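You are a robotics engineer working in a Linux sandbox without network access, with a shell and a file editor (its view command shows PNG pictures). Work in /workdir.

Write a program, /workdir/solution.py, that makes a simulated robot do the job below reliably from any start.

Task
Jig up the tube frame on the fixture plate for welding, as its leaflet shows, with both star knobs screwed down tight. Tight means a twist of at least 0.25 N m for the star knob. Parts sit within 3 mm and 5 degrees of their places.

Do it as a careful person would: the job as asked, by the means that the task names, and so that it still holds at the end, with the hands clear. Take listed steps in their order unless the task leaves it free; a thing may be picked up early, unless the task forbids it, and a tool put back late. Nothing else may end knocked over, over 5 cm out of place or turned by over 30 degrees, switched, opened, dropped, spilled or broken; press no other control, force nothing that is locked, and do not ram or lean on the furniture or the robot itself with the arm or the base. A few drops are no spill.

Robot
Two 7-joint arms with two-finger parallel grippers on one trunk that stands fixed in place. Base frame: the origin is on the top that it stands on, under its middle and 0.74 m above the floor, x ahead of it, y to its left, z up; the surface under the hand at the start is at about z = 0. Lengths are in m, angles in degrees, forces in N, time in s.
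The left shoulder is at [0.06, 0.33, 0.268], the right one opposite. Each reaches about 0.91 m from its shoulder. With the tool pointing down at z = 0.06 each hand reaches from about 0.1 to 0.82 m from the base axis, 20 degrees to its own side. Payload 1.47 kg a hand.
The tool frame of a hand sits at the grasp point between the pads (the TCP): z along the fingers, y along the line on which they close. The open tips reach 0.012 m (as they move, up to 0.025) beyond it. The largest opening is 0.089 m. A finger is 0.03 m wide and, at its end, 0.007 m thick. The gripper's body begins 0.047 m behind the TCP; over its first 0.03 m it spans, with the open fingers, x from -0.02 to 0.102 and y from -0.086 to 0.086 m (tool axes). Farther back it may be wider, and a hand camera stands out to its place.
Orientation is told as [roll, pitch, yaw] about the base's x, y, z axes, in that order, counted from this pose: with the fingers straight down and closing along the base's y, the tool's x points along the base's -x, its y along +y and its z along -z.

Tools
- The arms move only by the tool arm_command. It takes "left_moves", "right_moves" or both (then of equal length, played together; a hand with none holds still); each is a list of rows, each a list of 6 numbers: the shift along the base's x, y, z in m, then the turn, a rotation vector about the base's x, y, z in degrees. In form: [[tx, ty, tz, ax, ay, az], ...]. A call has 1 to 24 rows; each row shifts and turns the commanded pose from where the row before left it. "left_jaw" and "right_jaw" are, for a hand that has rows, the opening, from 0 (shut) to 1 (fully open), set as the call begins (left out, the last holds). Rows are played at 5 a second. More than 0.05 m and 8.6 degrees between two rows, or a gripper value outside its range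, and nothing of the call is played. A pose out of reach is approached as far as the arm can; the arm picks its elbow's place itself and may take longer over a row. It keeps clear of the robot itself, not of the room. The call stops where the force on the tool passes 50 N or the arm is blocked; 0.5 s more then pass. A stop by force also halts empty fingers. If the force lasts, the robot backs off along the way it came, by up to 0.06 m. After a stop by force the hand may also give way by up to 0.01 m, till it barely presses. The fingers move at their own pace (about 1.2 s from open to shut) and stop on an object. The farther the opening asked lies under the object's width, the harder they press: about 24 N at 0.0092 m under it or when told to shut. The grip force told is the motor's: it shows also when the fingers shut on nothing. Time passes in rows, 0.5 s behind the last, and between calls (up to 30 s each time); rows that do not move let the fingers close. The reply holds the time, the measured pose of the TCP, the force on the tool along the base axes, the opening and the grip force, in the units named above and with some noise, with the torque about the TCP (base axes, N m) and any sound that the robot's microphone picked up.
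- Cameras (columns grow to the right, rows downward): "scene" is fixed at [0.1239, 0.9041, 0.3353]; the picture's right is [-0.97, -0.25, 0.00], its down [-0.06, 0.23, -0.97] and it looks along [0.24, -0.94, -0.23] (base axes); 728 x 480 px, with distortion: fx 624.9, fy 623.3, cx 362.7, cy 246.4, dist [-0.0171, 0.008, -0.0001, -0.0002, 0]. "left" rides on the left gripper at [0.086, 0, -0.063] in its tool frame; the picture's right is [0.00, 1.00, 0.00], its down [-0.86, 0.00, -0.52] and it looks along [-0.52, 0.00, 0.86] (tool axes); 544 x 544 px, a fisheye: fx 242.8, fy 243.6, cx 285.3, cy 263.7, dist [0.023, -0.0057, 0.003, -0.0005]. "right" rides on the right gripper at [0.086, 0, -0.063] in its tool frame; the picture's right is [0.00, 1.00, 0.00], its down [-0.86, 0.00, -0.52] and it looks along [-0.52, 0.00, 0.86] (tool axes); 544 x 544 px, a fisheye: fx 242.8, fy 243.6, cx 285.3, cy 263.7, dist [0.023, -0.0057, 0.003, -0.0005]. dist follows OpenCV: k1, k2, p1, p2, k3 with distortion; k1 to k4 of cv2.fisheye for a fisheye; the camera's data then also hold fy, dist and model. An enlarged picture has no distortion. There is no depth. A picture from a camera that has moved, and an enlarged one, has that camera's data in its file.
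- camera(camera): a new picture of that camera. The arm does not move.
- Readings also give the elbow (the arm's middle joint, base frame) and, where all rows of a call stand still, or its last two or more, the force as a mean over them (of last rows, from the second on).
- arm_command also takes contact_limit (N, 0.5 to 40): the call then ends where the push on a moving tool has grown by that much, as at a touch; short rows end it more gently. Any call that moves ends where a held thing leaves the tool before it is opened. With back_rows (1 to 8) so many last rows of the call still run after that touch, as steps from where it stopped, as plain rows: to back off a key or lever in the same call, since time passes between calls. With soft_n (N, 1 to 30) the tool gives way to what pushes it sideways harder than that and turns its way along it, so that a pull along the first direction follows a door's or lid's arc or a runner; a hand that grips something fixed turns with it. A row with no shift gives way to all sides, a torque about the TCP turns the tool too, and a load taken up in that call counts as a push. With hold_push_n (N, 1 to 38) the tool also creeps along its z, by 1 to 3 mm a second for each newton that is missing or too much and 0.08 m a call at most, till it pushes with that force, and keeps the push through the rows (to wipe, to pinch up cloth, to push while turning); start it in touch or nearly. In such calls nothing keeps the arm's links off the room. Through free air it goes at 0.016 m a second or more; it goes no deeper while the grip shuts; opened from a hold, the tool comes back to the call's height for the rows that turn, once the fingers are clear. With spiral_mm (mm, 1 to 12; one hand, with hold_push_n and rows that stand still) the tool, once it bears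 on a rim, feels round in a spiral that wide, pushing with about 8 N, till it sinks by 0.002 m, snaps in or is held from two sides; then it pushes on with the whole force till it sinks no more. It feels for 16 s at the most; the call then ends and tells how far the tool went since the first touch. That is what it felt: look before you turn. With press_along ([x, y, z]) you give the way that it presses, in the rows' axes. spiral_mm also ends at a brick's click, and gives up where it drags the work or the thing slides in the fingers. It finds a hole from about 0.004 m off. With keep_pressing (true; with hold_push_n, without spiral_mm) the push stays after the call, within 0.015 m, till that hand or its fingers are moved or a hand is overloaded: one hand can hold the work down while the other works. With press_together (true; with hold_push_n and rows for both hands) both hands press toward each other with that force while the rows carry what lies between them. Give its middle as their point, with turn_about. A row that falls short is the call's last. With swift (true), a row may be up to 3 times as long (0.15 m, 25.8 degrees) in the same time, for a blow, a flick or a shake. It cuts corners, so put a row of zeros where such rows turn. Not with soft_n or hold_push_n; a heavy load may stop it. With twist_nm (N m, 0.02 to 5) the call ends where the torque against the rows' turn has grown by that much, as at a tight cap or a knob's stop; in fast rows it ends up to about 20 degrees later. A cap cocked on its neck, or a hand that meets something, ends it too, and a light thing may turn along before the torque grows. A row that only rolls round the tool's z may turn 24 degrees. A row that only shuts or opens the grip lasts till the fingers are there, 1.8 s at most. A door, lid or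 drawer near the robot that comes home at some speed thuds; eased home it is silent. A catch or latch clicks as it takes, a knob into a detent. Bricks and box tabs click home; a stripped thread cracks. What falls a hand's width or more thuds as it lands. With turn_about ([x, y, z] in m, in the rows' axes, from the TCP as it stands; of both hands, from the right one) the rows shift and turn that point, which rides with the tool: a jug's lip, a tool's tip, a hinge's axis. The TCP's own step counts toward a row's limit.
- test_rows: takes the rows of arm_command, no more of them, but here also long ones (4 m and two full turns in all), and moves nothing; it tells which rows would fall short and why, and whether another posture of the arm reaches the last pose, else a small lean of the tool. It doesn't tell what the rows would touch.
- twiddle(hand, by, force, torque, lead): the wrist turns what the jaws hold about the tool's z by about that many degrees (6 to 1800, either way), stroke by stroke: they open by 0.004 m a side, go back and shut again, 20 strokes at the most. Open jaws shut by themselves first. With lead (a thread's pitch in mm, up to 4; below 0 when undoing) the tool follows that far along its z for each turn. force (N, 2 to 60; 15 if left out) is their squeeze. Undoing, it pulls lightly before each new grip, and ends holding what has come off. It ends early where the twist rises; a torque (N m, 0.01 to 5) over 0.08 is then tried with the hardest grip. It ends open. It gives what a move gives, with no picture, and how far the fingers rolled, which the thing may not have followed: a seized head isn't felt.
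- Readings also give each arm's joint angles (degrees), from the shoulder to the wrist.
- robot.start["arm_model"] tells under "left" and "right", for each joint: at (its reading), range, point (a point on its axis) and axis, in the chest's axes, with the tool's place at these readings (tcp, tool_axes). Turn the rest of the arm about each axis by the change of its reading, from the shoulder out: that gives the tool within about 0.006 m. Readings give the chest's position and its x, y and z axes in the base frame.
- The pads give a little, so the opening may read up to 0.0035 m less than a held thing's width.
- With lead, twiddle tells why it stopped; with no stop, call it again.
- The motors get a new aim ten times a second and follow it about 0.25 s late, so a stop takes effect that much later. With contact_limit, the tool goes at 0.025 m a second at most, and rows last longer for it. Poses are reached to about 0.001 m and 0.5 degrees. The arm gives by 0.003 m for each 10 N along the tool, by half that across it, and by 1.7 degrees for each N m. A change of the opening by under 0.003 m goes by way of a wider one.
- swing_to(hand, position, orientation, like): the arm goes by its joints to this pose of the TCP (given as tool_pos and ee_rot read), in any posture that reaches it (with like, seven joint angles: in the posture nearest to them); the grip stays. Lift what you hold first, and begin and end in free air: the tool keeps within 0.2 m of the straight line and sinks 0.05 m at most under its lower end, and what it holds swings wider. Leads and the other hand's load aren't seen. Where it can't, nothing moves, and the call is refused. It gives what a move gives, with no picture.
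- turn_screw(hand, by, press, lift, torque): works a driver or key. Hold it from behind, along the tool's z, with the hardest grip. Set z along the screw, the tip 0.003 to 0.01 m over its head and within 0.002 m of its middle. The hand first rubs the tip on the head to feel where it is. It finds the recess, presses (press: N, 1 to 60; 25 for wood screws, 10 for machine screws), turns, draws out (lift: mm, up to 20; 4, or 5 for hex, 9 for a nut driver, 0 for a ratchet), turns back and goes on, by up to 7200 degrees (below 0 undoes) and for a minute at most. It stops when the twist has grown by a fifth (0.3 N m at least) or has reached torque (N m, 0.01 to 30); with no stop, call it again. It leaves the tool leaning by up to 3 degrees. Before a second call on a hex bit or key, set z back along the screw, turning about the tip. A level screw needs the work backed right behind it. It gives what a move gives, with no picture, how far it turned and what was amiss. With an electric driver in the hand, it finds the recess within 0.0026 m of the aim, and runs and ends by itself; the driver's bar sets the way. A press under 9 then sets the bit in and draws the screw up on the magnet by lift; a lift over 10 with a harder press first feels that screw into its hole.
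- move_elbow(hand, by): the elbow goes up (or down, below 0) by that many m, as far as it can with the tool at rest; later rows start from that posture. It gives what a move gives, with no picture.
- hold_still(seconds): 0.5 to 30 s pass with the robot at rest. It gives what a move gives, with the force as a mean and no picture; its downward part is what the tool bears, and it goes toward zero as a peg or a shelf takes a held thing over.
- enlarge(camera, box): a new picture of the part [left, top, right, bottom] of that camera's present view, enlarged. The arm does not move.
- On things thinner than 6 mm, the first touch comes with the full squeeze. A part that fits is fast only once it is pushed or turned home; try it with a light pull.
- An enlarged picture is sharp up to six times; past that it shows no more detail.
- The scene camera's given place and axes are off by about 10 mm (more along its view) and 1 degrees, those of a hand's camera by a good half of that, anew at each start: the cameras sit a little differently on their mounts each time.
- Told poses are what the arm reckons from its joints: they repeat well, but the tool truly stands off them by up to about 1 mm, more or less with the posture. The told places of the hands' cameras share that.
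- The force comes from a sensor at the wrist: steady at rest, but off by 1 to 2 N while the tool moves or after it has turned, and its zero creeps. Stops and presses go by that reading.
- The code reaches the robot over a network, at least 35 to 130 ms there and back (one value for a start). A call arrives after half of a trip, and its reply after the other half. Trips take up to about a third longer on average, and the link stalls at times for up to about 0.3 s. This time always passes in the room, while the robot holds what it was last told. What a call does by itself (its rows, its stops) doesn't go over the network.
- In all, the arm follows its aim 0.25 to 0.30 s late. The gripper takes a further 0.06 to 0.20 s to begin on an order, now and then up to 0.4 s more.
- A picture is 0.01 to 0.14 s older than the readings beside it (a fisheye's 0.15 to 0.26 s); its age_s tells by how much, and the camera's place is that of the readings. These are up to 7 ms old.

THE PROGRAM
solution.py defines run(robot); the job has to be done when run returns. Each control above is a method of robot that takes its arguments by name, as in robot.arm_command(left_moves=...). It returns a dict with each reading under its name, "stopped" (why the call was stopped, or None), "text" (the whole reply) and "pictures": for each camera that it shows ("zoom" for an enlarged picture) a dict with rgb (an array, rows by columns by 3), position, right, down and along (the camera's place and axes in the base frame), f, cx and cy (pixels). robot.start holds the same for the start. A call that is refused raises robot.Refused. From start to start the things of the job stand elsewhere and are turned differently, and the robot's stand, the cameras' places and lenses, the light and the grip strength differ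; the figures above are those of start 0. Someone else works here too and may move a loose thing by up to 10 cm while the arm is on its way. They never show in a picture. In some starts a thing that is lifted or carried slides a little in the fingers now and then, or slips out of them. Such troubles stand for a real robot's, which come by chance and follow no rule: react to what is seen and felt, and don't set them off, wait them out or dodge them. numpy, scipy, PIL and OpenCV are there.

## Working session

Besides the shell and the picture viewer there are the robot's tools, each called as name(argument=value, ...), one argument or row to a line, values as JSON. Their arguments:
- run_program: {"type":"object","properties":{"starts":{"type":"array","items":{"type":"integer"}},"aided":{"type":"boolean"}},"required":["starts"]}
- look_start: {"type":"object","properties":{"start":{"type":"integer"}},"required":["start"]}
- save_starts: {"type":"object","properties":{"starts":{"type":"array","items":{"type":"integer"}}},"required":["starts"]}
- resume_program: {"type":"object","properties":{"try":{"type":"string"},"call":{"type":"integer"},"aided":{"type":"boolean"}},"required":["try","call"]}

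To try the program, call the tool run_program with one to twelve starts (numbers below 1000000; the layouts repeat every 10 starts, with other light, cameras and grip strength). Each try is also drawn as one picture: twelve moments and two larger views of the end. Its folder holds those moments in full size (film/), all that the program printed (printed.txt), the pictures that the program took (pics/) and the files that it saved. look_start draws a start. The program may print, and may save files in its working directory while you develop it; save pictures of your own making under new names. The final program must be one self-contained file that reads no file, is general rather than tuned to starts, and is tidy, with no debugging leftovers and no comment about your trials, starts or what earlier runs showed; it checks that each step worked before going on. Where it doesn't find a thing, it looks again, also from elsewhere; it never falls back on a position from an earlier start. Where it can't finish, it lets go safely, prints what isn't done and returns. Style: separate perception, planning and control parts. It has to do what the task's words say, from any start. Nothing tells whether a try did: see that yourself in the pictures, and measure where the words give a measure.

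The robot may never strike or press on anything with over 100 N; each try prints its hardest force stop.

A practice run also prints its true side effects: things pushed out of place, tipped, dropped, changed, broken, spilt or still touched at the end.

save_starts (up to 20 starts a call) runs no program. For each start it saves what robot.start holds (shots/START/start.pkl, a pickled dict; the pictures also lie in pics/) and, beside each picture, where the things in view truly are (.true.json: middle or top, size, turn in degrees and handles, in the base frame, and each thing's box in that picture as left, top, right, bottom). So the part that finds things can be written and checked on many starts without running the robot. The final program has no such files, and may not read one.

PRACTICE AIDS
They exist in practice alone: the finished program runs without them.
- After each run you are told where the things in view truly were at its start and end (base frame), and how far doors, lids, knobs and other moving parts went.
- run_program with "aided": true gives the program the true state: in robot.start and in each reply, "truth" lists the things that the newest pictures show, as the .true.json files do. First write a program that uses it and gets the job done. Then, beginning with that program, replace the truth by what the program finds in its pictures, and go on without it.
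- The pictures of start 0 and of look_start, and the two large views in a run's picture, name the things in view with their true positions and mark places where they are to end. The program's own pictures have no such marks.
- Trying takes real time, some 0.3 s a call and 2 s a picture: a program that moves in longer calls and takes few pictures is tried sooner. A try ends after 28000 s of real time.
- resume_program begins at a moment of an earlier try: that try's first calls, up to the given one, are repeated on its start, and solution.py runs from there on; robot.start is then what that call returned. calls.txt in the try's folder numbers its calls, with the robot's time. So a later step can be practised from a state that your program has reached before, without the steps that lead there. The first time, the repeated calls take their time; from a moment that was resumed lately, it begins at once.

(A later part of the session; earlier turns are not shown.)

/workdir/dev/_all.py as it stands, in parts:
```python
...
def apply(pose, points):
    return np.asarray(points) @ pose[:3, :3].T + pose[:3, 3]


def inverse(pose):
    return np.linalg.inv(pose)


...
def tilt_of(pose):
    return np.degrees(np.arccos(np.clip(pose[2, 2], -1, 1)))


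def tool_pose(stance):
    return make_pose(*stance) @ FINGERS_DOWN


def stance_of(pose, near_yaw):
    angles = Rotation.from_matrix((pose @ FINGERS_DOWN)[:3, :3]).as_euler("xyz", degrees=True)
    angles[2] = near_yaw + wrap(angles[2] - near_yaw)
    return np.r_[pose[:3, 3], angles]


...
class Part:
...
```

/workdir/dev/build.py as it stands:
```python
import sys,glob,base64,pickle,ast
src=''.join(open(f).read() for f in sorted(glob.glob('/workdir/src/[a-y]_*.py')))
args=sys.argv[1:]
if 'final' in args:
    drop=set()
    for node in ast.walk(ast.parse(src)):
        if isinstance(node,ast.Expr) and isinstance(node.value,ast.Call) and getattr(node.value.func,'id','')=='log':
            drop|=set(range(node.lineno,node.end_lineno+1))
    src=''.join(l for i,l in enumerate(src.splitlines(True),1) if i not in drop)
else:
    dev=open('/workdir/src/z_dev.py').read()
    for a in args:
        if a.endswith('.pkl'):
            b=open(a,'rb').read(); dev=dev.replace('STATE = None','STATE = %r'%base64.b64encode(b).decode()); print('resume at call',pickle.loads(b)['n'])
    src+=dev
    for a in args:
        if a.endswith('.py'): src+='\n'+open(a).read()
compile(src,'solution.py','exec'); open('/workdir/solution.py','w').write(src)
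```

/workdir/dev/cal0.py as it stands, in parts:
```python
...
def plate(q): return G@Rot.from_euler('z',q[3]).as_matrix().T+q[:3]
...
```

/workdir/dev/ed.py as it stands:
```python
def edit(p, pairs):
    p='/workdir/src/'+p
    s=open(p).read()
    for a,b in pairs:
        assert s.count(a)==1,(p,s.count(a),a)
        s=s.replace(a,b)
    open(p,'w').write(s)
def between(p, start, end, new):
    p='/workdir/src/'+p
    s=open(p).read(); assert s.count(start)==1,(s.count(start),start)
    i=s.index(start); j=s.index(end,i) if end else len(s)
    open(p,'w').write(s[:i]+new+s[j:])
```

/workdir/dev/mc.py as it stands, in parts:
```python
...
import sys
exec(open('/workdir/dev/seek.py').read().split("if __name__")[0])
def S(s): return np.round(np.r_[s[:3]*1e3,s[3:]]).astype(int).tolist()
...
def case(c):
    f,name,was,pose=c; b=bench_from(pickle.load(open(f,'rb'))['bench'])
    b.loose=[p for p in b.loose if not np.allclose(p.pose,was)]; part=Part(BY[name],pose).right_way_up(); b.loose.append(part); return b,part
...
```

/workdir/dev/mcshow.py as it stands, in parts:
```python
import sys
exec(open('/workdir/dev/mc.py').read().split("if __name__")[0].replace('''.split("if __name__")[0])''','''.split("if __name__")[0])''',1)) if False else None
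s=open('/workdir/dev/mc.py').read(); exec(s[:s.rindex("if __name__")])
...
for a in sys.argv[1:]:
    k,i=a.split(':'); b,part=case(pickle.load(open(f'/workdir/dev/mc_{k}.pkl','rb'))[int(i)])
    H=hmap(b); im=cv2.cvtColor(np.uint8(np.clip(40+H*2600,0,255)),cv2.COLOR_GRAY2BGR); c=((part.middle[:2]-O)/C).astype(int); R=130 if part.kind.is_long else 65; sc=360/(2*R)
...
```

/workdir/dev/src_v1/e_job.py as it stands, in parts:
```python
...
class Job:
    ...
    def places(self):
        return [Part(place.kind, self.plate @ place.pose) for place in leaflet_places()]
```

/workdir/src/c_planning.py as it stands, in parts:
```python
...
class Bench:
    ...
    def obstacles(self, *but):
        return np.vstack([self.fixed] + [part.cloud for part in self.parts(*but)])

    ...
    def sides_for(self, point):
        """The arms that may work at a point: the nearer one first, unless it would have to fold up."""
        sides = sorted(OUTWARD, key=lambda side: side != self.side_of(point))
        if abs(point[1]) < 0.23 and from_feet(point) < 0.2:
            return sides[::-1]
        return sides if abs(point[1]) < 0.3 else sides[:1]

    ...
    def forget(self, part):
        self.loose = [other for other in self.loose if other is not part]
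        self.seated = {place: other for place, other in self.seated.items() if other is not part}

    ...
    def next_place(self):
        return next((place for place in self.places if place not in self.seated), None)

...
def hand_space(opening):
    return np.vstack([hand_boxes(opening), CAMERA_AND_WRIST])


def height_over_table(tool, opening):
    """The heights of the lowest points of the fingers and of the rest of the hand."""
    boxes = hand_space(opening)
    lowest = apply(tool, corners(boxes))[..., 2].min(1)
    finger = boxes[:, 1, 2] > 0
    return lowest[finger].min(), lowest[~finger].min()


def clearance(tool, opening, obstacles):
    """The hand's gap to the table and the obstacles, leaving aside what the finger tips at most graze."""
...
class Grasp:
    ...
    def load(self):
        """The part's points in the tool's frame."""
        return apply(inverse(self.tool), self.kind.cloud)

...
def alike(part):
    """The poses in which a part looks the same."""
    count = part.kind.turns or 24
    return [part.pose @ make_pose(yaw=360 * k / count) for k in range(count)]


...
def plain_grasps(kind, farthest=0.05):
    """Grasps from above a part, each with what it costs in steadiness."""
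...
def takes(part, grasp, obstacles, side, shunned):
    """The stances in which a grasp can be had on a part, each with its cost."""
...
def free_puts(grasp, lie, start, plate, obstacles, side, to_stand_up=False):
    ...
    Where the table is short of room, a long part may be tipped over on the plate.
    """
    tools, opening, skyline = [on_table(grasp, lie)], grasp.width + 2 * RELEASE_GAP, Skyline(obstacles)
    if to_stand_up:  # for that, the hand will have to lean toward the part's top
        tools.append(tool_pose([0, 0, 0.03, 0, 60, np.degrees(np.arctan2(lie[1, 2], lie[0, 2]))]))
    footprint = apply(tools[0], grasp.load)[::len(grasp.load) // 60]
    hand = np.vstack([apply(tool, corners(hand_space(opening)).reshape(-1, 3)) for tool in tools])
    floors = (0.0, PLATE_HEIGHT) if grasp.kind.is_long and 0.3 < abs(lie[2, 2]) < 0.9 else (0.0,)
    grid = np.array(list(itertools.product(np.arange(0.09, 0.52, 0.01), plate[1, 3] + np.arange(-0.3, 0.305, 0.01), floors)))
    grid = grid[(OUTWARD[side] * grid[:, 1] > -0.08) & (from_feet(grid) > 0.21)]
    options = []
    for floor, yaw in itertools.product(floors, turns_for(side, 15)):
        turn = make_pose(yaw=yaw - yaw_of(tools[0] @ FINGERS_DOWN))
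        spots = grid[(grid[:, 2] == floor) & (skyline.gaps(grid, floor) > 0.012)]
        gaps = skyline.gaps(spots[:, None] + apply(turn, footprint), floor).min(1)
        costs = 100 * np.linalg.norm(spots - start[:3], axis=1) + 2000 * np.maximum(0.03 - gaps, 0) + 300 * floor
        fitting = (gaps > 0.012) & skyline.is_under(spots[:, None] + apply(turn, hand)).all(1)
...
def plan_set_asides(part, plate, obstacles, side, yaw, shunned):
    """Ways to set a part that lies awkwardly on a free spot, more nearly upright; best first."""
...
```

```bash
cd /workdir; cat > /tmp/c159.py <<'E'
import sys
s=open('/workdir/dev/mc.py').read(); exec(s[:s.rindex("if __name__")])
k,i=sys.argv[1].split(':')
b,part=case(pickle.load(open(f'/workdir/dev/mc_{k}.pkl','rb'))[int(i)]); kind=part.kind
for it in range(4):
    sides=b.sides_for(part.middle); ob=b.obstacles(part)
    print('at',np.round(part.middle*1e3),np.round(part.pose[:3,2],2),sides)
    t=next(((s_,x) for s_ in sides for x in itertools.islice(plan_set_asides(part,b.plate,ob,s_,0,[]),1)),None)
    if not t: break
    s_,t=t; print(s_,S(t.take),S(t.put))
    pose=tool_pose(t.put)@inverse(t.grasp.tool); b.forget(part); part=Part(kind,pose); b.loose.append(part)
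    if tilt_of(pose)<5: break
E
OMP_NUM_THREADS=1 python3 /tmp/c159.py 1:159;  OMP_NUM_THREADS=1 python3 /tmp/c159.py 1:102; cat dev/plan.py | head -30; OMP_NUM_THREADS=1 python3 dev/plan.py runs/027_start42/seek_0313.pkl runs/027_start42/seek_0166.pkl | cut -c1-200
```

```text
at [291. -54.  46.] [ 0.9  -0.45 -0.  ] ['right', 'left']
right [289, -56, 67, 6, 0, -26] [120, 25, 33, 0, 0, -75]
at [120.  24.  12.] [ 0.26 -0.97  0.  ] ['left', 'right']
left [124, 11, 30, 0, -30, 105] [119, 30, 36, 0, 60, 60]
at [189.  -7.  12.] [ 0.03  1.   -0.  ] ['right', 'left']
right [178, -7, 29, 0, -6, -2] [120, 59, 30, 0, 0, -15]
at [130.  56.  13.] [0.26 0.97 0.  ] ['left', 'right']
left [132, 65, 30, 0, 0, 75] [132, -5, 30, 0, 0, 75]
at [130. -14.  13.] [0.26 0.97 0.  ] ['right', 'left']
right [134, -1, 30, 0, -30, -105] [135, 9, 36, 0, 60, -75]
"""plan.py seek_files: what the planner would do with the part found in a close look"""
import sys
exec(open('/workdir/dev/seek.py').read().split("if __name__")[0])
def S(s): return np.round(np.r_[s[:3]*1e3,s[3:]]).astype(int).tolist()
def found(f):
    cache='/tmp/found_'+f.replace('/','_')
    d=pickle.load(open(f,'rb'))
    if d['hint'] is None or len(d['views'])<2: return None,None
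    if not os.path.exists(cache):
        e=load_seek(f); fits=find_strays(e['views'],e['kind'],e['spot'],0.02,e['bench'],[e['hint']])
        pickle.dump([(x.pose,x.merit,x.relief) for x in fits[:1]],open(cache,'wb'))
    fits=pickle.load(open(cache,'rb'))
    if not fits or fits[0][1]<0.92 or fits[0][2]<0.18: return None,None
    return bench_from(d['bench']),Part(BY[d['kind']],fits[0][0]).right_way_up()
if __name__=='__main__':
  for f in sys.argv[1:]:
    b,part=found(f)
    if b is None: continue
    kind=part.kind; b.loose.append(part); ob=b.obstacles(part); t0=time.time()
    places=b.open_places(kind); best='NONE'
    for name,plan in (('direct',lambda s: plan_transfers(part,b.target_for(places[0]),ob,s,0,[])),('aside',lambda s: plan_set_asides(part,b.plate,ob,s,0,[])),('drag',lambda s: plan_drags(part,b.plate,ob,s,0,[]))):
        o=next(((s,x) for s in b.sides_for(part.middle) for x in [list(itertools.islice(plan(s),1))] if x),None)
        if o:
            x=o[1][0]; best=(name,o[0],len(o[1]))+((S(x[0]),S(x[1]-x[0])[:2]) if name=='drag' else (S(x.take),S(x.put),round(clearance(tool_pose(x.take),x.grasp.width+0.006,ob),4)) if name=='aside' else (S(x.take),)); break
    print(f[-17:-4].replace('/seek_',' '),kind.name[-6:],round(tilt_of(part.pose)),np.round(part.middle*1e3).astype(int).tolist(),'UNDER' if b.uppermost(part) is not part else '',*([best] if best=='NONE' else best),round(time.time()-t0),flush=True)
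t42 0313 op pin 91 [270, -169, 37]  aside right 1 [270, -155, 54, -3, -30, -87] [119, -59, 36, 0, 60, -60] 0.007 3
t42 0166 op pin 81 [280, -183, 34]  aside right 1 [279, -202, 55, 3, 41, -87] [150, -116, 44, 0, -40, -90] 0.02 3
```

```bash
cd /workdir; cat >> /tmp/c159.py <<'E'
print(np.round(part.middle*1e3), b.places.index(b.next_place()))
ob=b.obstacles(part)
for s_ in ('left','right'):
    g=next(plain_grasps(kind))[0]
    print(s_,[(round(c),S(t)) for c,t in takes(part,g,ob,s_,[])][:3], [round(clearance(p@g.tool,0.031,ob),3) for p in alike(part)])
E
OMP_NUM_THREADS=1 python3 /tmp/c159.py 1:159
```

```text
at [291. -54.  46.] [ 0.9  -0.45 -0.  ] ['right', 'left']
right [289, -56, 67, 6, 0, -26] [120, 25, 33, 0, 0, -75]
at [120.  24.  12.] [ 0.26 -0.97  0.  ] ['left', 'right']
left [124, 11, 30, 0, -30, 105] [119, 30, 36, 0, 60, 60]
[110.  14.  23.] 0
left [] [np.float64(-0.003), np.float64(-0.002), np.float64(-0.005), np.float64(-0.005), np.float64(-0.002), np.float64(-0.001), np.float64(-0.003), np.float64(-0.002), np.float64(-0.003), np.float64(-0.003), np.float64(-0.004), np.float64(-0.001), np.float64(-0.003), np.float64(-0.002), np.float64(-0.005), np.float64(-0.005), np.float64(-0.002), np.float64(-0.001), np.float64(-0.01), np.float64(-0.014), np.float64(-0.002), np.float64(-0.005), np.float64(-0.013), np.float64(-0.008)]
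right [] [np.float64(-0.003), np.float64(-0.002), np.float64(-0.005), np.float64(-0.005), np.float64(-0.002), np.float64(-0.001), np.float64(-0.003), np.float64(-0.002), np.float64(-0.003), np.float64(-0.003), np.float64(-0.004), np.float64(-0.001), np.float64(-0.003), np.float64(-0.002), np.float64(-0.005), np.float64(-0.005), np.float64(-0.002), np.float64(-0.001), np.float64(-0.01), np.float64(-0.014), np.float64(-0.002), np.float64(-0.005), np.float64(-0.013), np.float64(-0.008)]
```

```bash
cd /workdir; cat >> /tmp/c159.py <<'E'
o=ob[(ob[:,2]>0.1)&(abs(ob[:,1])<0.1)&(ob[:,0]<0.2)]; print(o.max(0),o.min(0), pickle.load(open(f'/workdir/dev/mc_{k}.pkl','rb'))[int(i)][0])
E
OMP_NUM_THREADS=1 python3 /tmp/c159.py 1:159 | tail -1
```

```text
[0.053 0.063 0.259] [-0.073 -0.063  0.107] /workdir/runs/019_start26/state_0036.pkl
```

```bash
cd /workdir; cat >> /tmp/c159.py <<'E'
tool=alike(part)[1]@g.tool; loc=apply(inverse(tool),ob)
print(S(stance_of(tool,0)),height_over_table(tool,0.031))
for lo,hi in hand_space(0.031):
    be=np.maximum(lo-loc,loc-hi); d=np.linalg.norm(np.maximum(be,0),axis=1)+np.minimum(be.max(1),0); j=d.argmin()
    if d[j]<0.005: print(lo,hi,round(d[j],4),ob[j])
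E
OMP_NUM_THREADS=1 python3 /tmp/c159.py 1:159 | tail -4
```

```text
[110, 14, 49, 0, 0, 75] (np.float64(0.0245739648919685), np.float64(0.06757396489196849))
[-0.015  0.    -0.09 ] [ 0.015       0.0625     -0.04538544] -0.002 [0.05085333 0.0163056  0.123     ]
[-0.028 -0.052 -0.15 ] [ 0.028  0.052 -0.047] 0.0002 [0.053      0.         0.18700001]
[-0.045 -0.045 -0.33 ] [ 0.045  0.045 -0.15 ] 0.0043 [ 0.05085333 -0.0163056   0.243     ]
```

```bash
cd /workdir; python3 - <<'E'
exec(open('/workdir/dev/ed.py').read())
edit('c_planning.py',[('np.arange(0.09, 0.52, 0.01)','np.arange(0.125, 0.52, 0.01)')])
E
python3 dev/build.py; (OMP_NUM_THREADS=1 timeout 560 python3 dev/mc.py plan dev/mc_1.pkl > /tmp/s1.txt &  OMP_NUM_THREADS=1 timeout 560 python3 dev/mc.py plan dev/mc_2.pkl > /tmp/s2.txt; wait); for i in 1 2; do diff <(sed 's/ [0-9]*$//' /tmp/r$i.txt) <(sed 's/ [0-9]*$//' /tmp/s$i.txt) | grep '^[<>]'; done; wc -l /tmp/s?.txt
```

```text
< 9 long_tube [327, 196, 53] 89 aside,direct
> 9 long_tube [327, 196, 53] 89 asideP,direct
< 28 long_tube [260, 208, 28] 60 aside,direct
> 28 long_tube [260, 208, 28] 60 asideP,direct
< 47 long_tube [292, 194, 40] 90 aside,direct
> 47 long_tube [292, 194, 40] 90 asideP,direct
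< 67 long_tube [256, 86, 44] 90 aside,direct
< 68 stop_pin [299, -115, 57] 180 aside,aside,aside,direct
< 69 long_tube [281, 137, 44] 90 aside,direct
> 67 long_tube [256, 86, 44] 90 asideP,direct
> 68 stop_pin [299, -115, 57] 180 aside,aside,direct
> 69 long_tube [281, 137, 44] 90 asideP,direct
< 98 stop_pin [278, -129, 57] 180 aside,aside,aside,direct
> 98 stop_pin [278, -129, 57] 180 aside,aside,direct
< 102 stop_pin [189, -9, 12] 90 aside,aside,direct
> 102 stop_pin [189, -9, 12] 90 aside,aside,aside,direct
< 110 long_tube [404, 36, 57] 79 aside,direct
> 110 long_tube [404, 36, 57] 79 asideP,direct
< 114 long_tube [356, 197, 29] 58 aside,direct
> 114 long_tube [356, 197, 29] 58 asideP,direct
< 166 long_tube [262, 44, 44] 90 aside,direct
> 166 long_tube [262, 44, 44] 90 asideP,direct
< 187 long_tube [410, 10, 44] 90 aside,direct
> 187 long_tube [410, 10, 44] 90 asideP,direct
< 190 stop_pin [390, -60, 57] 180 aside,aside,aside,direct
> 190 stop_pin [390, -60, 57] 180 aside,aside,direct
< 34 stop_pin [207, -312, 47] 180 aside,aside,aside,aside,direct
> 34 stop_pin [207, -312, 47] 180 aside,aside,aside,direct
< 63 stop_pin [372, -57, 57] 180 aside,aside,aside,direct
> 63 stop_pin [372, -57, 57] 180 aside,aside,direct
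< 65 long_tube [248, 34, 44] 90 aside,direct
> 65 long_tube [248, 34, 44] 90 asideP,direct
< 67 long_tube [202, 181, 10] 90 aside,direct
> 67 long_tube [202, 181, 10] 90 asideP,direct
< 70 long_tube [359, 194, 37] 88 aside,direct
> 70 long_tube [359, 194, 37] 88 asideP,direct
< 76 long_tube [260, 81, 44] 90 aside,direct
< 77 long_tube [395, 72, 66] 87 aside,direct
> 76 long_tube [260, 81, 44] 90 asideP,direct
> 77 long_tube [395, 72, 66] 87 asideP,direct
< 104 stop_pin [298, -181, 47] 180 aside,aside,aside,direct
> 104 stop_pin [298, -181, 47] 180 aside,aside,direct
< 108 stop_pin [290, -184, 47] 180 aside,aside,aside,direct
> 108 stop_pin [290, -184, 47] 180 aside,aside,direct
< 119 stop_pin [278, -133, 57] 180 aside,aside,aside,direct
> 119 stop_pin [278, -133, 57] 180 aside,aside,direct
< 147 long_tube [261, 16, 59] 90 aside,direct
< 148 stop_pin [188, -120, 23] 180 aside,aside,aside,direct
> 147 long_tube [261, 16, 59] 90 asideP,direct
> 148 stop_pin [188, -120, 23] 180 aside,aside,aside,aside,direct
< 157 stop_pin [294, -180, 47] 180 aside,aside,aside,direct
> 157 stop_pin [294, -180, 47] 180 aside,aside,direct
< 163 long_tube [231, 40, 72] 90 aside,direct
> 163 long_tube [231, 40, 72] 90 asideP,direct
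  200 /tmp/s1.txt
  200 /tmp/s2.txt
  400 total
```

```bash
cd /workdir; python3 - <<'E'
exec(open('/workdir/dev/ed.py').read())
edit('c_planning.py',[('''    grid = np.array(list(itertools.product(np.arange(0.125, 0.52, 0.01), plate[1, 3] + np.arange(-0.3, 0.305, 0.01), floors)))
''','''    ahead = np.arange(0.09 if grasp.kind.is_long else 0.125, 0.52, 0.01)
    grid = np.array(list(itertools.product(ahead, plate[1, 3] + np.arange(-0.3, 0.305, 0.01), floors)))
''')])
E
python3 dev/build.py final; cp solution.py /tmp/final_v5.py; cp -r src dev/src_v5; python3 - <<'E'
import ast,re
s=open('/workdir/solution.py').read()
print(len(s.splitlines()), max(map(len,s.splitlines())), re.findall(r'\b(?:log|keep|dump)\(',s))
E
grep -n "^[A-Za-z_]* = \|^def \|^class " solution.py | awk -F'[ :(]' '{print ($2=="def"||$2=="class")?$3:$2}' | while read n; do c=$(grep -cw "$n" solution.py); [ $c -lt 2 ] && echo unused $n; done
```

```text
2259 132 []
```

```bash
cd /workdir; sed -i 's/^CAP, MINUTES = .*/CAP, MINUTES = 2200, 75/' src/z_dev.py; python3 dev/build.py
```

```text
(no output)
```

run_program(
  starts=[53,60,61,62,63,64,65,66,67,68,69,73],
  aided=true,
)

```text
start 53: the program ran to its end; ended at 1282 s after 695 calls; force stops 0; side effects: none; picture: runs/028_start53/film.png
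truly, at the start (base frame, m): stop pin middle [0.227, -0.19, 0.029], turned -90.0 degrees; stop pin middle [0.227, -0.242, 0.029], turned -90.0 degrees; stop pin middle [0.227, -0.294, 0.029], turned -90.0 degrees; stop pin middle [0.279, -0.19, 0.029], turned -90.0 degrees; stop pin middle [0.279, -0.242, 0.029], turned -90.0 degrees; stop pin middle [0.279, -0.294, 0.029], turned -90.0 degrees; long tube middle [0.329, 0.193, 0.01], turned 0.0 degrees; short tube middle [0.341, 0.309, 0.01], turned 3.0 degrees; corner gusset middle [0.373, -0.202, 0.016], turned -90.0 degrees; clamp bar middle [0.44, -0.288, 0.006], turned 2.0 degrees; clamp washer middle [0.334, -0.21, 0.014], turned -90.0 degrees; long tube middle [0.323, 0.236, 0.01], turned 0.0 degrees; short tube middle [0.258, 0.366, 0.01], turned 0.0 degrees; corner gusset middle [0.373, -0.282, 0.016], turned -90.0 degrees; clamp bar middle [0.495, -0.275, 0.006], turned -7.0 degrees; clamp washer middle [0.334, -0.272, 0.014], turned -90.0 degrees
truly, at the end (base frame, m): stop pin middle [0.427, 0.09, 0.039], turned -94.0 degrees; stop pin middle [0.427, -0.06, 0.039], turned -82.0 degrees; stop pin middle [0.327, -0.11, 0.039], turned -90.0 degrees; stop pin middle [0.327, 0.14, 0.039], turned -90.0 degrees; stop pin middle [0.227, 0.09, 0.039], turned -95.0 degrees; stop pin middle [0.227, -0.06, 0.039], turned -90.0 degrees; long tube middle [0.249, 0.015, 0.044], turned -90.0 degrees; short tube middle [0.327, -0.088, 0.044], turned 0.0 degrees; corner gusset middle [0.377, -0.06, 0.038], turned 45.0 degrees; clamp bar middle [0.327, 0.065, 0.06], turned 90.0 degrees; clamp washer middle [0.327, 0.066, 0.068], turned -103.0 degrees; long tube middle [0.405, 0.015, 0.044], turned 90.0 degrees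; short tube middle [0.327, 0.118, 0.044], turned 180.0 degrees; corner gusset middle [0.278, 0.09, 0.038], turned -135.0 degrees; clamp bar middle [0.327, -0.034, 0.06], turned -90.0 degrees; clamp washer middle [0.327, -0.035, 0.068], turned -91.0 degrees
Trying again: the stop pin did not go into its place.
Trying again: the star knob is not where it was.
Trying again: the star knob slipped out of the fingers.
The frame is jigged up.

start 60: the program ran to its end; ended at 2026 s after 1229 calls; force stops 0; side effects: none; picture: runs/028_start60/film.png
truly, at the start (base frame, m): stop pin middle [0.227, -0.19, 0.029], turned -90.0 degrees; stop pin middle [0.227, -0.242, 0.029], turned -90.0 degrees; stop pin middle [0.227, -0.294, 0.029], turned -90.0 degrees; stop pin middle [0.279, -0.19, 0.029], turned -90.0 degrees; stop pin middle [0.279, -0.242, 0.029], turned -90.0 degrees; stop pin middle [0.279, -0.294, 0.029], turned -90.0 degrees; long tube middle [0.309, 0.207, 0.01], turned 7.0 degrees; short tube middle [0.27, 0.313, 0.01], turned 0.0 degrees; corner gusset middle [0.373, -0.202, 0.016], turned -90.0 degrees; clamp bar middle [0.441, -0.27, 0.006], turned -1.0 degrees; clamp washer middle [0.334, -0.21, 0.014], turned -90.0 degrees; long tube middle [0.304, 0.26, 0.01], turned -1.0 degrees; short tube middle [0.292, 0.354, 0.01], turned 0.0 degrees; corner gusset middle [0.373, -0.282, 0.016], turned -90.0 degrees; clamp bar middle [0.498, -0.279, 0.006], turned 8.0 degrees; clamp washer middle [0.334, -0.266, 0.014], turned -92.0 degrees
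truly, at the end (base frame, m): stop pin middle [0.427, 0.09, 0.039], turned -90.0 degrees; stop pin middle [0.427, -0.06, 0.039], turned -90.0 degrees; stop pin middle [0.327, -0.11, 0.039], turned -92.0 degrees; stop pin middle [0.327, 0.14, 0.039], turned -90.0 degrees; stop pin middle [0.227, 0.09, 0.039], turned -96.0 degrees; stop pin middle [0.227, -0.06, 0.039], turned -90.0 degrees; long tube middle [0.249, 0.015, 0.044], turned -90.0 degrees; short tube middle [0.327, -0.088, 0.044], turned 0.0 degrees; corner gusset middle [0.377, -0.06, 0.038], turned -135.0 degrees; clamp bar middle [0.327, 0.065, 0.06], turned -90.0 degrees; clamp washer middle [0.327, 0.066, 0.068], turned -90.0 degrees; long tube middle [0.405, 0.015, 0.044], turned 90.0 degrees; short tube middle [0.328, 0.118, 0.044], turned -180.0 degrees; corner gusset middle [0.277, 0.089, 0.038], turned 45.0 degrees; clamp bar middle [0.327, -0.034, 0.06], turned 90.0 degrees; clamp washer middle [0.326, -0.035, 0.068], turned -92.0 degrees
Trying again: the long tube cannot be made out in the fingers.
Trying again: the corner gusset slipped out of the fingers.
Trying again: the corner gusset slipped out of the fingers.
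Trying again: the corner gusset slipped out of the fingers.
Trying again: the fingers met something on their way to the corner gusset.
Trying again: the fingers met something on their way to the corner gusset.
Trying again: the clamp bar is not where it was.
The frame is jigged up.

start 61: the program ran to its end; ended at 1148 s after 659 calls; force stops 0; side effects: none; picture: runs/028_start61/film.png
truly, at the start (base frame, m): stop pin middle [0.227, -0.19, 0.029], turned -90.0 degrees; stop pin middle [0.227, -0.242, 0.029], turned -90.0 degrees; stop pin middle [0.227, -0.294, 0.029], turned -90.0 degrees; stop pin middle [0.279, -0.19, 0.029], turned -90.0 degrees; stop pin middle [0.279, -0.242, 0.029], turned -90.0 degrees; stop pin middle [0.279, -0.294, 0.029], turned -90.0 degrees; long tube middle [0.302, 0.207, 0.01], turned 8.0 degrees; short tube middle [0.331, 0.316, 0.01], turned -2.0 degrees; corner gusset middle [0.373, -0.202, 0.016], turned -90.0 degrees; clamp bar middle [0.439, -0.29, 0.006], turned -6.0 degrees; clamp washer middle [0.334, -0.21, 0.014], turned -90.0 degrees; long tube middle [0.317, 0.258, 0.01], turned 0.0 degrees; short tube middle [0.292, 0.354, 0.01], turned 0.0 degrees; corner gusset middle [0.373, -0.282, 0.016], turned -90.0 degrees; clamp bar middle [0.504, -0.262, 0.006], turned -3.0 degrees; clamp washer middle [0.334, -0.272, 0.014], turned -90.0 degrees
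truly, at the end (base frame, m): stop pin middle [0.427, 0.09, 0.039], turned -90.0 degrees; stop pin middle [0.427, -0.06, 0.039], turned -90.0 degrees; stop pin middle [0.327, -0.11, 0.039], turned -90.0 degrees; stop pin middle [0.327, 0.14, 0.039], turned -90.0 degrees; stop pin middle [0.227, 0.09, 0.039], turned -90.0 degrees; stop pin middle [0.227, -0.06, 0.039], turned -90.0 degrees; long tube middle [0.249, 0.016, 0.044], turned -90.0 degrees; short tube middle [0.327, -0.088, 0.044], turned 0.0 degrees; corner gusset middle [0.377, -0.06, 0.038], turned 45.0 degrees; clamp bar middle [0.328, 0.065, 0.06], turned -90.0 degrees; clamp washer middle [0.327, 0.065, 0.068], turned -90.0 degrees; long tube middle [0.405, 0.015, 0.044], turned 90.0 degrees; short tube middle [0.328, 0.118, 0.044], turned 180.0 degrees; corner gusset middle [0.277, 0.09, 0.038], turned -135.0 degrees; clamp bar middle [0.327, -0.035, 0.06], turned -90.0 degrees; clamp washer middle [0.327, -0.034, 0.068], turned -90.0 degrees
Trying again: the long tube slipped out of the fingers.
Trying again: the clamp bar slipped out of the fingers.
The frame is jigged up.

start 62: the program ran to its end; ended at 1029 s after 529 calls; force stops 0; side effects: none; picture: runs/028_start62/film.png
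truly, at the start (base frame, m): stop pin middle [0.227, -0.19, 0.029], turned -90.0 degrees; stop pin middle [0.227, -0.242, 0.029], turned -90.0 degrees; stop pin middle [0.227, -0.294, 0.029], turned -90.0 degrees; stop pin middle [0.279, -0.19, 0.029], turned -90.0 degrees; stop pin middle [0.279, -0.242, 0.029], turned -90.0 degrees; stop pin middle [0.279, -0.294, 0.029], turned -90.0 degrees; long tube middle [0.285, 0.214, 0.01], turned -5.0 degrees; short tube middle [0.248, 0.311, 0.01], turned 4.0 degrees; corner gusset middle [0.373, -0.202, 0.016], turned -90.0 degrees; clamp bar middle [0.445, -0.294, 0.006], turned 0.0 degrees; clamp washer middle [0.334, -0.21, 0.014], turned -90.0 degrees; long tube middle [0.319, 0.263, 0.01], turned -2.0 degrees; short tube middle [0.269, 0.357, 0.01], turned 1.0 degrees; corner gusset middle [0.373, -0.282, 0.016], turned -90.0 degrees; clamp bar middle [0.498, -0.249, 0.006], turned -6.0 degrees; clamp washer middle [0.334, -0.272, 0.014], turned -90.0 degrees
truly, at the end (base frame, m): stop pin middle [0.427, 0.09, 0.039], turned -90.0 degrees; stop pin middle [0.427, -0.06, 0.039], turned -91.0 degrees; stop pin middle [0.327, -0.11, 0.039], turned -91.0 degrees; stop pin middle [0.327, 0.14, 0.039], turned -89.0 degrees; stop pin middle [0.227, 0.09, 0.039], turned -89.0 degrees; stop pin middle [0.227, -0.06, 0.039], turned -90.0 degrees; long tube middle [0.249, 0.015, 0.044], turned -90.0 degrees; short tube middle [0.327, -0.088, 0.044], turned 0.0 degrees; corner gusset middle [0.377, -0.06, 0.038], turned 45.0 degrees; clamp bar middle [0.327, -0.035, 0.06], turned 90.0 degrees; clamp washer middle [0.326, 0.065, 0.068], turned -90.0 degrees; long tube middle [0.405, 0.014, 0.044], turned 90.0 degrees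; short tube middle [0.328, 0.118, 0.044], turned 180.0 degrees; corner gusset middle [0.277, 0.09, 0.038], turned -135.0 degrees; clamp bar middle [0.327, 0.065, 0.06], turned -90.0 degrees; clamp washer middle [0.327, -0.034, 0.068], turned -90.0 degrees
The frame is jigged up.

start 63: the program ran to its end; ended at 936 s after 498 calls; force stops 0; side effects: none; picture: runs/028_start63/film.png
truly, at the start (base frame, m): stop pin middle [0.227, -0.19, 0.029], turned -90.0 degrees; stop pin middle [0.227, -0.242, 0.029], turned -90.0 degrees; stop pin middle [0.227, -0.294, 0.029], turned -90.0 degrees; stop pin middle [0.279, -0.19, 0.029], turned -90.0 degrees; stop pin middle [0.279, -0.242, 0.029], turned -90.0 degrees; stop pin middle [0.279, -0.294, 0.029], turned -90.0 degrees; long tube middle [0.329, 0.193, 0.01], turned 0.0 degrees; short tube middle [0.341, 0.309, 0.01], turned 3.0 degrees; corner gusset middle [0.373, -0.202, 0.016], turned -90.0 degrees; clamp bar middle [0.44, -0.288, 0.006], turned 2.0 degrees; clamp washer middle [0.334, -0.21, 0.014], turned -90.0 degrees; long tube middle [0.323, 0.236, 0.01], turned 0.0 degrees; short tube middle [0.258, 0.366, 0.01], turned 0.0 degrees; corner gusset middle [0.373, -0.282, 0.016], turned -90.0 degrees; clamp bar middle [0.495, -0.275, 0.006], turned -7.0 degrees; clamp washer middle [0.334, -0.272, 0.014], turned -90.0 degrees
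truly, at the end (base frame, m): stop pin middle [0.427, 0.09, 0.039], turned -89.0 degrees; stop pin middle [0.427, -0.06, 0.039], turned -90.0 degrees; stop pin middle [0.327, -0.11, 0.039], turned -90.0 degrees; stop pin middle [0.327, 0.14, 0.039], turned -90.0 degrees; stop pin middle [0.227, 0.09, 0.039], turned -90.0 degrees; stop pin middle [0.227, -0.06, 0.039], turned -90.0 degrees; long tube middle [0.25, 0.015, 0.044], turned -90.0 degrees; short tube middle [0.327, -0.088, 0.044], turned 0.0 degrees; corner gusset middle [0.377, -0.061, 0.038], turned 45.0 degrees; clamp bar middle [0.327, 0.065, 0.06], turned 90.0 degrees; clamp washer middle [0.327, 0.066, 0.068], turned -90.0 degrees; long tube middle [0.405, 0.015, 0.044], turned 90.0 degrees; short tube middle [0.327, 0.118, 0.044], turned -180.0 degrees; corner gusset middle [0.278, 0.09, 0.038], turned -135.0 degrees; clamp bar middle [0.327, -0.034, 0.06], turned -90.0 degrees; clamp washer middle [0.328, -0.034, 0.068], turned -90.0 degrees
The frame is jigged up.

start 64: the program ran to its end; ended at 1240 s after 715 calls; force stops 0; side effects: none; picture: runs/028_start64/film.png
truly, at the start (base frame, m): stop pin middle [0.227, -0.19, 0.029], turned -90.0 degrees; stop pin middle [0.227, -0.242, 0.029], turned -90.0 degrees; stop pin middle [0.227, -0.294, 0.029], turned -90.0 degrees; stop pin middle [0.279, -0.19, 0.029], turned -90.0 degrees; stop pin middle [0.279, -0.242, 0.029], turned -90.0 degrees; stop pin middle [0.279, -0.294, 0.029], turned -90.0 degrees; long tube middle [0.334, 0.208, 0.01], turned 6.0 degrees; short tube middle [0.352, 0.312, 0.01], turned -1.0 degrees; corner gusset middle [0.373, -0.202, 0.016], turned -90.0 degrees; clamp bar middle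 [0.442, -0.257, 0.006], turned 0.0 degrees; clamp washer middle [0.334, -0.21, 0.014], turned -90.0 degrees; long tube middle [0.312, 0.261, 0.01], turned 1.0 degrees; short tube middle [0.302, 0.359, 0.01], turned -4.0 degrees; corner gusset middle [0.373, -0.282, 0.016], turned -90.0 degrees; clamp bar middle [0.494, -0.233, 0.006], turned -2.0 degrees; clamp washer middle [0.334, -0.272, 0.014], turned -90.0 degrees
truly, at the end (base frame, m): stop pin middle [0.427, 0.09, 0.039], turned -90.0 degrees; stop pin middle [0.427, -0.06, 0.039], turned -90.0 degrees; stop pin middle [0.327, -0.11, 0.039], turned -91.0 degrees; stop pin middle [0.327, 0.14, 0.039], turned -91.0 degrees; stop pin middle [0.227, 0.09, 0.039], turned -90.0 degrees; stop pin middle [0.227, -0.06, 0.039], turned -91.0 degrees; long tube middle [0.249, 0.015, 0.044], turned -90.0 degrees; short tube middle [0.329, -0.088, 0.044], turned 0.0 degrees; corner gusset middle [0.377, -0.06, 0.038], turned 45.0 degrees; clamp bar middle [0.328, 0.065, 0.06], turned 90.0 degrees; clamp washer middle [0.327, 0.065, 0.068], turned -90.0 degrees; long tube middle [0.405, 0.015, 0.044], turned 90.0 degrees; short tube middle [0.327, 0.118, 0.044], turned 180.0 degrees; corner gusset middle [0.277, 0.09, 0.038], turned 45.0 degrees; clamp bar middle [0.328, -0.034, 0.06], turned -90.0 degrees; clamp washer middle [0.327, -0.034, 0.068], turned -90.0 degrees
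Trying again: the short tube is not where it was.
Trying again: the corner gusset slipped out of the fingers.
The frame is jigged up.

start 65: the program ran to its end; ended at 25 s after 23 calls; force stops 0; side effects: none; picture: runs/028_start65/film.png
truly, at the start (base frame, m): stop pin middle [0.227, -0.09, 0.029], turned -90.0 degrees; stop pin middle [0.227, -0.142, 0.029], turned -90.0 degrees; stop pin middle [0.227, -0.194, 0.029], turned -90.0 degrees; stop pin middle [0.279, -0.09, 0.029], turned -90.0 degrees; stop pin middle [0.279, -0.142, 0.029], turned -90.0 degrees; stop pin middle [0.279, -0.194, 0.029], turned -90.0 degrees; long tube middle [0.295, 0.309, 0.01], turned 0.0 degrees; short tube middle [0.307, 0.401, 0.01], turned -1.0 degrees; corner gusset middle [0.373, -0.102, 0.016], turned -90.0 degrees; clamp bar middle [0.45, -0.2, 0.006], turned -2.0 degrees; clamp washer middle [0.334, -0.11, 0.014], turned -90.0 degrees; long tube middle [0.317, 0.358, 0.01], turned 0.0 degrees; short tube middle [0.164, 0.464, 0.01], turned -2.0 degrees; corner gusset middle [0.373, -0.182, 0.016], turned -90.0 degrees; clamp bar middle [0.509, -0.119, 0.006], turned 0.0 degrees; clamp washer middle [0.334, -0.172, 0.014], turned -90.0 degrees
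truly, at the end (base frame, m): stop pin middle [0.227, -0.09, 0.029], turned -90.0 degrees; stop pin middle [0.227, -0.142, 0.029], turned -90.0 degrees; stop pin middle [0.227, -0.194, 0.029], turned -90.0 degrees; stop pin middle [0.279, -0.09, 0.029], turned -90.0 degrees; stop pin middle [0.279, -0.142, 0.029], turned -90.0 degrees; stop pin middle [0.279, -0.194, 0.029], turned -90.0 degrees; long tube middle [0.295, 0.309, 0.01], turned 0.0 degrees; short tube middle [0.307, 0.401, 0.01], turned -1.0 degrees; corner gusset middle [0.373, -0.102, 0.016], turned -90.0 degrees; clamp bar middle [0.45, -0.2, 0.006], turned -2.0 degrees; clamp washer middle [0.334, -0.11, 0.014], turned -90.0 degrees; long tube middle [0.317, 0.358, 0.01], turned 0.0 degrees; short tube middle [0.164, 0.464, 0.01], turned -2.0 degrees; corner gusset middle [0.373, -0.182, 0.016], turned -90.0 degrees; clamp bar middle [0.509, -0.119, 0.006], turned 0.0 degrees; clamp washer middle [0.334, -0.172, 0.014], turned -90.0 degrees
Giving up: the left arm fell short.
Not in place: stop pin, stop pin, stop pin, stop pin, stop pin, stop pin, long tube, long tube, short tube, short tube, corner gusset, corner gusset, clamp bar, clamp bar, clamp washer, clamp washer, star knob, star knob

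start 66: the program ran to its end; ended at 1242 s after 673 calls; force stops 0; side effects: none; picture: runs/028_start66/film.png
truly, at the start (base frame, m): stop pin middle [0.227, -0.19, 0.029], turned -90.0 degrees; stop pin middle [0.227, -0.242, 0.029], turned -90.0 degrees; stop pin middle [0.227, -0.294, 0.029], turned -90.0 degrees; stop pin middle [0.279, -0.19, 0.029], turned -90.0 degrees; stop pin middle [0.279, -0.242, 0.029], turned -90.0 degrees; stop pin middle [0.279, -0.294, 0.029], turned -90.0 degrees; long tube middle [0.274, 0.213, 0.01], turned -3.0 degrees; short tube middle [0.317, 0.309, 0.01], turned 3.0 degrees; corner gusset middle [0.373, -0.202, 0.016], turned -90.0 degrees; clamp bar middle [0.441, -0.269, 0.006], turned 2.0 degrees; clamp washer middle [0.334, -0.21, 0.014], turned -90.0 degrees; long tube middle [0.317, 0.258, 0.01], turned 0.0 degrees; short tube middle [0.32, 0.349, 0.01], turned 0.0 degrees; corner gusset middle [0.373, -0.282, 0.016], turned -90.0 degrees; clamp bar middle [0.503, -0.289, 0.006], turned 1.0 degrees; clamp washer middle [0.334, -0.272, 0.014], turned -90.0 degrees
truly, at the end (base frame, m): stop pin middle [0.427, 0.09, 0.039], turned -90.0 degrees; stop pin middle [0.427, -0.06, 0.039], turned -70.0 degrees; stop pin middle [0.327, -0.11, 0.039], turned -90.0 degrees; stop pin middle [0.327, 0.14, 0.039], turned -90.0 degrees; stop pin middle [0.227, 0.09, 0.039], turned -87.0 degrees; stop pin middle [0.227, -0.06, 0.039], turned -90.0 degrees; long tube middle [0.249, 0.015, 0.044], turned -90.0 degrees; short tube middle [0.327, -0.087, 0.044], turned -1.0 degrees; corner gusset middle [0.377, -0.06, 0.038], turned 44.0 degrees; clamp bar middle [0.327, 0.066, 0.06], turned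 90.0 degrees; clamp washer middle [0.327, 0.065, 0.068], turned -90.0 degrees; long tube middle [0.405, 0.014, 0.044], turned 90.0 degrees; short tube middle [0.328, 0.118, 0.044], turned 180.0 degrees; corner gusset middle [0.277, 0.091, 0.038], turned -135.0 degrees; clamp bar middle [0.327, -0.034, 0.06], turned 90.0 degrees; clamp washer middle [0.328, -0.035, 0.068], turned -90.0 degrees
Trying again: the stop pin slipped out of the fingers.
Trying again: the right arm was blocked.
Trying again: the clamp bar slipped out of the fingers.
The frame is jigged up.

start 67: the program ran to its end; ended at 940 s after 523 calls; force stops 0; side effects: none; picture: runs/028_start67/film.png
truly, at the start (base frame, m): stop pin middle [0.227, -0.19, 0.029], turned -90.0 degrees; stop pin middle [0.227, -0.242, 0.029], turned -90.0 degrees; stop pin middle [0.227, -0.294, 0.029], turned -90.0 degrees; stop pin middle [0.279, -0.19, 0.029], turned -90.0 degrees; stop pin middle [0.279, -0.242, 0.029], turned -90.0 degrees; stop pin middle [0.279, -0.294, 0.029], turned -90.0 degrees; long tube middle [0.191, 0.193, 0.01], turned 0.0 degrees; short tube middle [0.246, 0.31, 0.01], turned -5.0 degrees; corner gusset middle [0.373, -0.202, 0.016], turned -90.0 degrees; clamp bar middle [0.444, -0.257, 0.006], turned 1.0 degrees; clamp washer middle [0.334, -0.21, 0.014], turned -90.0 degrees; long tube middle [0.282, 0.258, 0.01], turned -4.0 degrees; short tube middle [0.306, 0.359, 0.01], turned -1.0 degrees; corner gusset middle [0.373, -0.282, 0.016], turned -90.0 degrees; clamp bar middle [0.505, -0.294, 0.006], turned 0.0 degrees; clamp washer middle [0.334, -0.272, 0.014], turned -90.0 degrees
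truly, at the end (base frame, m): stop pin middle [0.427, 0.09, 0.039], turned -89.0 degrees; stop pin middle [0.427, -0.06, 0.039], turned -90.0 degrees; stop pin middle [0.327, -0.11, 0.039], turned -79.0 degrees; stop pin middle [0.327, 0.14, 0.039], turned -90.0 degrees; stop pin middle [0.227, 0.09, 0.039], turned -90.0 degrees; stop pin middle [0.227, -0.06, 0.039], turned -89.0 degrees; long tube middle [0.249, 0.015, 0.044], turned -90.0 degrees; short tube middle [0.329, -0.088, 0.044], turned 0.0 degrees; corner gusset middle [0.377, -0.06, 0.038], turned 45.0 degrees; clamp bar middle [0.327, 0.064, 0.06], turned 90.0 degrees; clamp washer middle [0.326, 0.065, 0.068], turned -90.0 degrees; long tube middle [0.405, 0.016, 0.044], turned 90.0 degrees; short tube middle [0.327, 0.118, 0.044], turned 179.0 degrees; corner gusset middle [0.277, 0.091, 0.038], turned -135.0 degrees; clamp bar middle [0.328, -0.034, 0.06], turned -90.0 degrees; clamp washer middle [0.327, -0.035, 0.068], turned -90.0 degrees
The frame is jigged up.

start 68: the program ran to its end; ended at 1196 s after 681 calls; force stops 0; side effects: none; picture: runs/028_start68/film.png
truly, at the start (base frame, m): stop pin middle [0.227, -0.19, 0.029], turned -90.0 degrees; stop pin middle [0.227, -0.242, 0.029], turned -90.0 degrees; stop pin middle [0.227, -0.294, 0.029], turned -90.0 degrees; stop pin middle [0.279, -0.19, 0.029], turned -90.0 degrees; stop pin middle [0.279, -0.242, 0.029], turned -90.0 degrees; stop pin middle [0.279, -0.294, 0.029], turned -90.0 degrees; long tube middle [0.292, 0.212, 0.01], turned -3.0 degrees; short tube middle [0.264, 0.301, 0.01], turned -4.0 degrees; corner gusset middle [0.373, -0.202, 0.016], turned -90.0 degrees; clamp bar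 middle [0.445, -0.26, 0.006], turned -3.0 degrees; clamp washer middle [0.334, -0.21, 0.014], turned -90.0 degrees; long tube middle [0.317, 0.258, 0.01], turned 0.0 degrees; short tube middle [0.268, 0.359, 0.01], turned 3.0 degrees; corner gusset middle [0.373, -0.282, 0.016], turned -90.0 degrees; clamp bar middle [0.498, -0.252, 0.006], turned 6.0 degrees; clamp washer middle [0.334, -0.272, 0.014], turned -90.0 degrees
truly, at the end (base frame, m): stop pin middle [0.427, 0.09, 0.039], turned -90.0 degrees; stop pin middle [0.427, -0.06, 0.039], turned -84.0 degrees; stop pin middle [0.327, -0.11, 0.039], turned -92.0 degrees; stop pin middle [0.327, 0.14, 0.039], turned -86.0 degrees; stop pin middle [0.227, 0.09, 0.039], turned -90.0 degrees; stop pin middle [0.227, -0.06, 0.039], turned -90.0 degrees; long tube middle [0.249, 0.015, 0.044], turned -90.0 degrees; short tube middle [0.327, -0.088, 0.044], turned 0.0 degrees; corner gusset middle [0.377, -0.06, 0.038], turned 45.0 degrees; clamp bar middle [0.327, 0.065, 0.06], turned -90.0 degrees; clamp washer middle [0.327, 0.065, 0.068], turned -90.0 degrees; long tube middle [0.405, 0.015, 0.044], turned 90.0 degrees; short tube middle [0.327, 0.118, 0.044], turned 179.0 degrees; corner gusset middle [0.277, 0.091, 0.038], turned -135.0 degrees; clamp bar middle [0.327, -0.035, 0.06], turned 90.0 degrees; clamp washer middle [0.327, -0.035, 0.068], turned -90.0 degrees
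Trying again: the corner gusset slipped out of the fingers.
Trying again: the star knob slipped out of the fingers.
The frame is jigged up.

start 69: the program ran to its end; ended at 1119 s after 613 calls; force stops 0; side effects: none; picture: runs/028_start69/film.png
truly, at the start (base frame, m): stop pin middle [0.227, -0.19, 0.029], turned -90.0 degrees; stop pin middle [0.227, -0.242, 0.029], turned -90.0 degrees; stop pin middle [0.227, -0.294, 0.029], turned -90.0 degrees; stop pin middle [0.279, -0.19, 0.029], turned -90.0 degrees; stop pin middle [0.279, -0.242, 0.029], turned -90.0 degrees; stop pin middle [0.279, -0.294, 0.029], turned -90.0 degrees; long tube middle [0.311, 0.214, 0.01], turned 2.0 degrees; short tube middle [0.213, 0.306, 0.01], turned 1.0 degrees; corner gusset middle [0.373, -0.202, 0.016], turned -90.0 degrees; clamp bar middle [0.445, -0.221, 0.006], turned 3.0 degrees; clamp washer middle [0.334, -0.21, 0.014], turned -90.0 degrees; long tube middle [0.3, 0.259, 0.01], turned -1.0 degrees; short tube middle [0.291, 0.36, 0.01], turned -2.0 degrees; corner gusset middle [0.373, -0.282, 0.016], turned -90.0 degrees; clamp bar middle [0.501, -0.21, 0.006], turned 5.0 degrees; clamp washer middle [0.334, -0.272, 0.014], turned -90.0 degrees
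truly, at the end (base frame, m): stop pin middle [0.427, 0.09, 0.039], turned -90.0 degrees; stop pin middle [0.427, -0.06, 0.039], turned -90.0 degrees; stop pin middle [0.327, -0.11, 0.039], turned -91.0 degrees; stop pin middle [0.327, 0.14, 0.039], turned -90.0 degrees; stop pin middle [0.227, 0.09, 0.039], turned -90.0 degrees; stop pin middle [0.227, -0.06, 0.039], turned -91.0 degrees; long tube middle [0.249, 0.015, 0.044], turned -90.0 degrees; short tube middle [0.328, -0.088, 0.044], turned 0.0 degrees; corner gusset middle [0.377, -0.06, 0.038], turned 45.0 degrees; clamp bar middle [0.328, 0.065, 0.06], turned 90.0 degrees; clamp washer middle [0.327, 0.065, 0.068], turned -90.0 degrees; long tube middle [0.405, 0.015, 0.044], turned 90.0 degrees; short tube middle [0.327, 0.118, 0.044], turned 180.0 degrees; corner gusset middle [0.277, 0.09, 0.038], turned -135.0 degrees; clamp bar middle [0.328, -0.035, 0.06], turned 90.0 degrees; clamp washer middle [0.327, -0.035, 0.068], turned -90.0 degrees
Trying again: the short tube slipped out of the fingers.
The frame is jigged up.

start 73: the program ran to its end; ended at 946 s after 507 calls; force stops 0; side effects: none; picture: runs/028_start73/film.png
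truly, at the start (base frame, m): stop pin middle [0.227, -0.19, 0.029], turned -90.0 degrees; stop pin middle [0.227, -0.242, 0.029], turned -90.0 degrees; stop pin middle [0.227, -0.294, 0.029], turned -90.0 degrees; stop pin middle [0.279, -0.19, 0.029], turned -90.0 degrees; stop pin middle [0.279, -0.242, 0.029], turned -90.0 degrees; stop pin middle [0.279, -0.294, 0.029], turned -90.0 degrees; long tube middle [0.329, 0.193, 0.01], turned 0.0 degrees; short tube middle [0.341, 0.309, 0.01], turned 3.0 degrees; corner gusset middle [0.373, -0.202, 0.016], turned -90.0 degrees; clamp bar middle [0.44, -0.288, 0.006], turned 2.0 degrees; clamp washer middle [0.334, -0.21, 0.014], turned -90.0 degrees; long tube middle [0.323, 0.236, 0.01], turned 0.0 degrees; short tube middle [0.258, 0.366, 0.01], turned 0.0 degrees; corner gusset middle [0.373, -0.282, 0.016], turned -90.0 degrees; clamp bar middle [0.495, -0.275, 0.006], turned -7.0 degrees; clamp washer middle [0.334, -0.272, 0.014], turned -90.0 degrees
truly, at the end (base frame, m): stop pin middle [0.427, 0.09, 0.039], turned -89.0 degrees; stop pin middle [0.427, -0.06, 0.039], turned -90.0 degrees; stop pin middle [0.327, -0.11, 0.039], turned -90.0 degrees; stop pin middle [0.327, 0.14, 0.039], turned -90.0 degrees; stop pin middle [0.227, 0.09, 0.039], turned -90.0 degrees; stop pin middle [0.227, -0.06, 0.039], turned -90.0 degrees; long tube middle [0.249, 0.015, 0.044], turned -90.0 degrees; short tube middle [0.327, -0.088, 0.044], turned 0.0 degrees; corner gusset middle [0.377, -0.06, 0.038], turned 45.0 degrees; clamp bar middle [0.328, 0.065, 0.06], turned 90.0 degrees; clamp washer middle [0.327, 0.066, 0.068], turned -90.0 degrees; long tube middle [0.405, 0.015, 0.044], turned 90.0 degrees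; short tube middle [0.327, 0.118, 0.044], turned 178.0 degrees; corner gusset middle [0.279, 0.092, 0.038], turned -137.0 degrees; clamp bar middle [0.327, -0.034, 0.06], turned -90.0 degrees; clamp washer middle [0.327, -0.035, 0.068], turned -90.0 degrees
The frame is jigged up.
```

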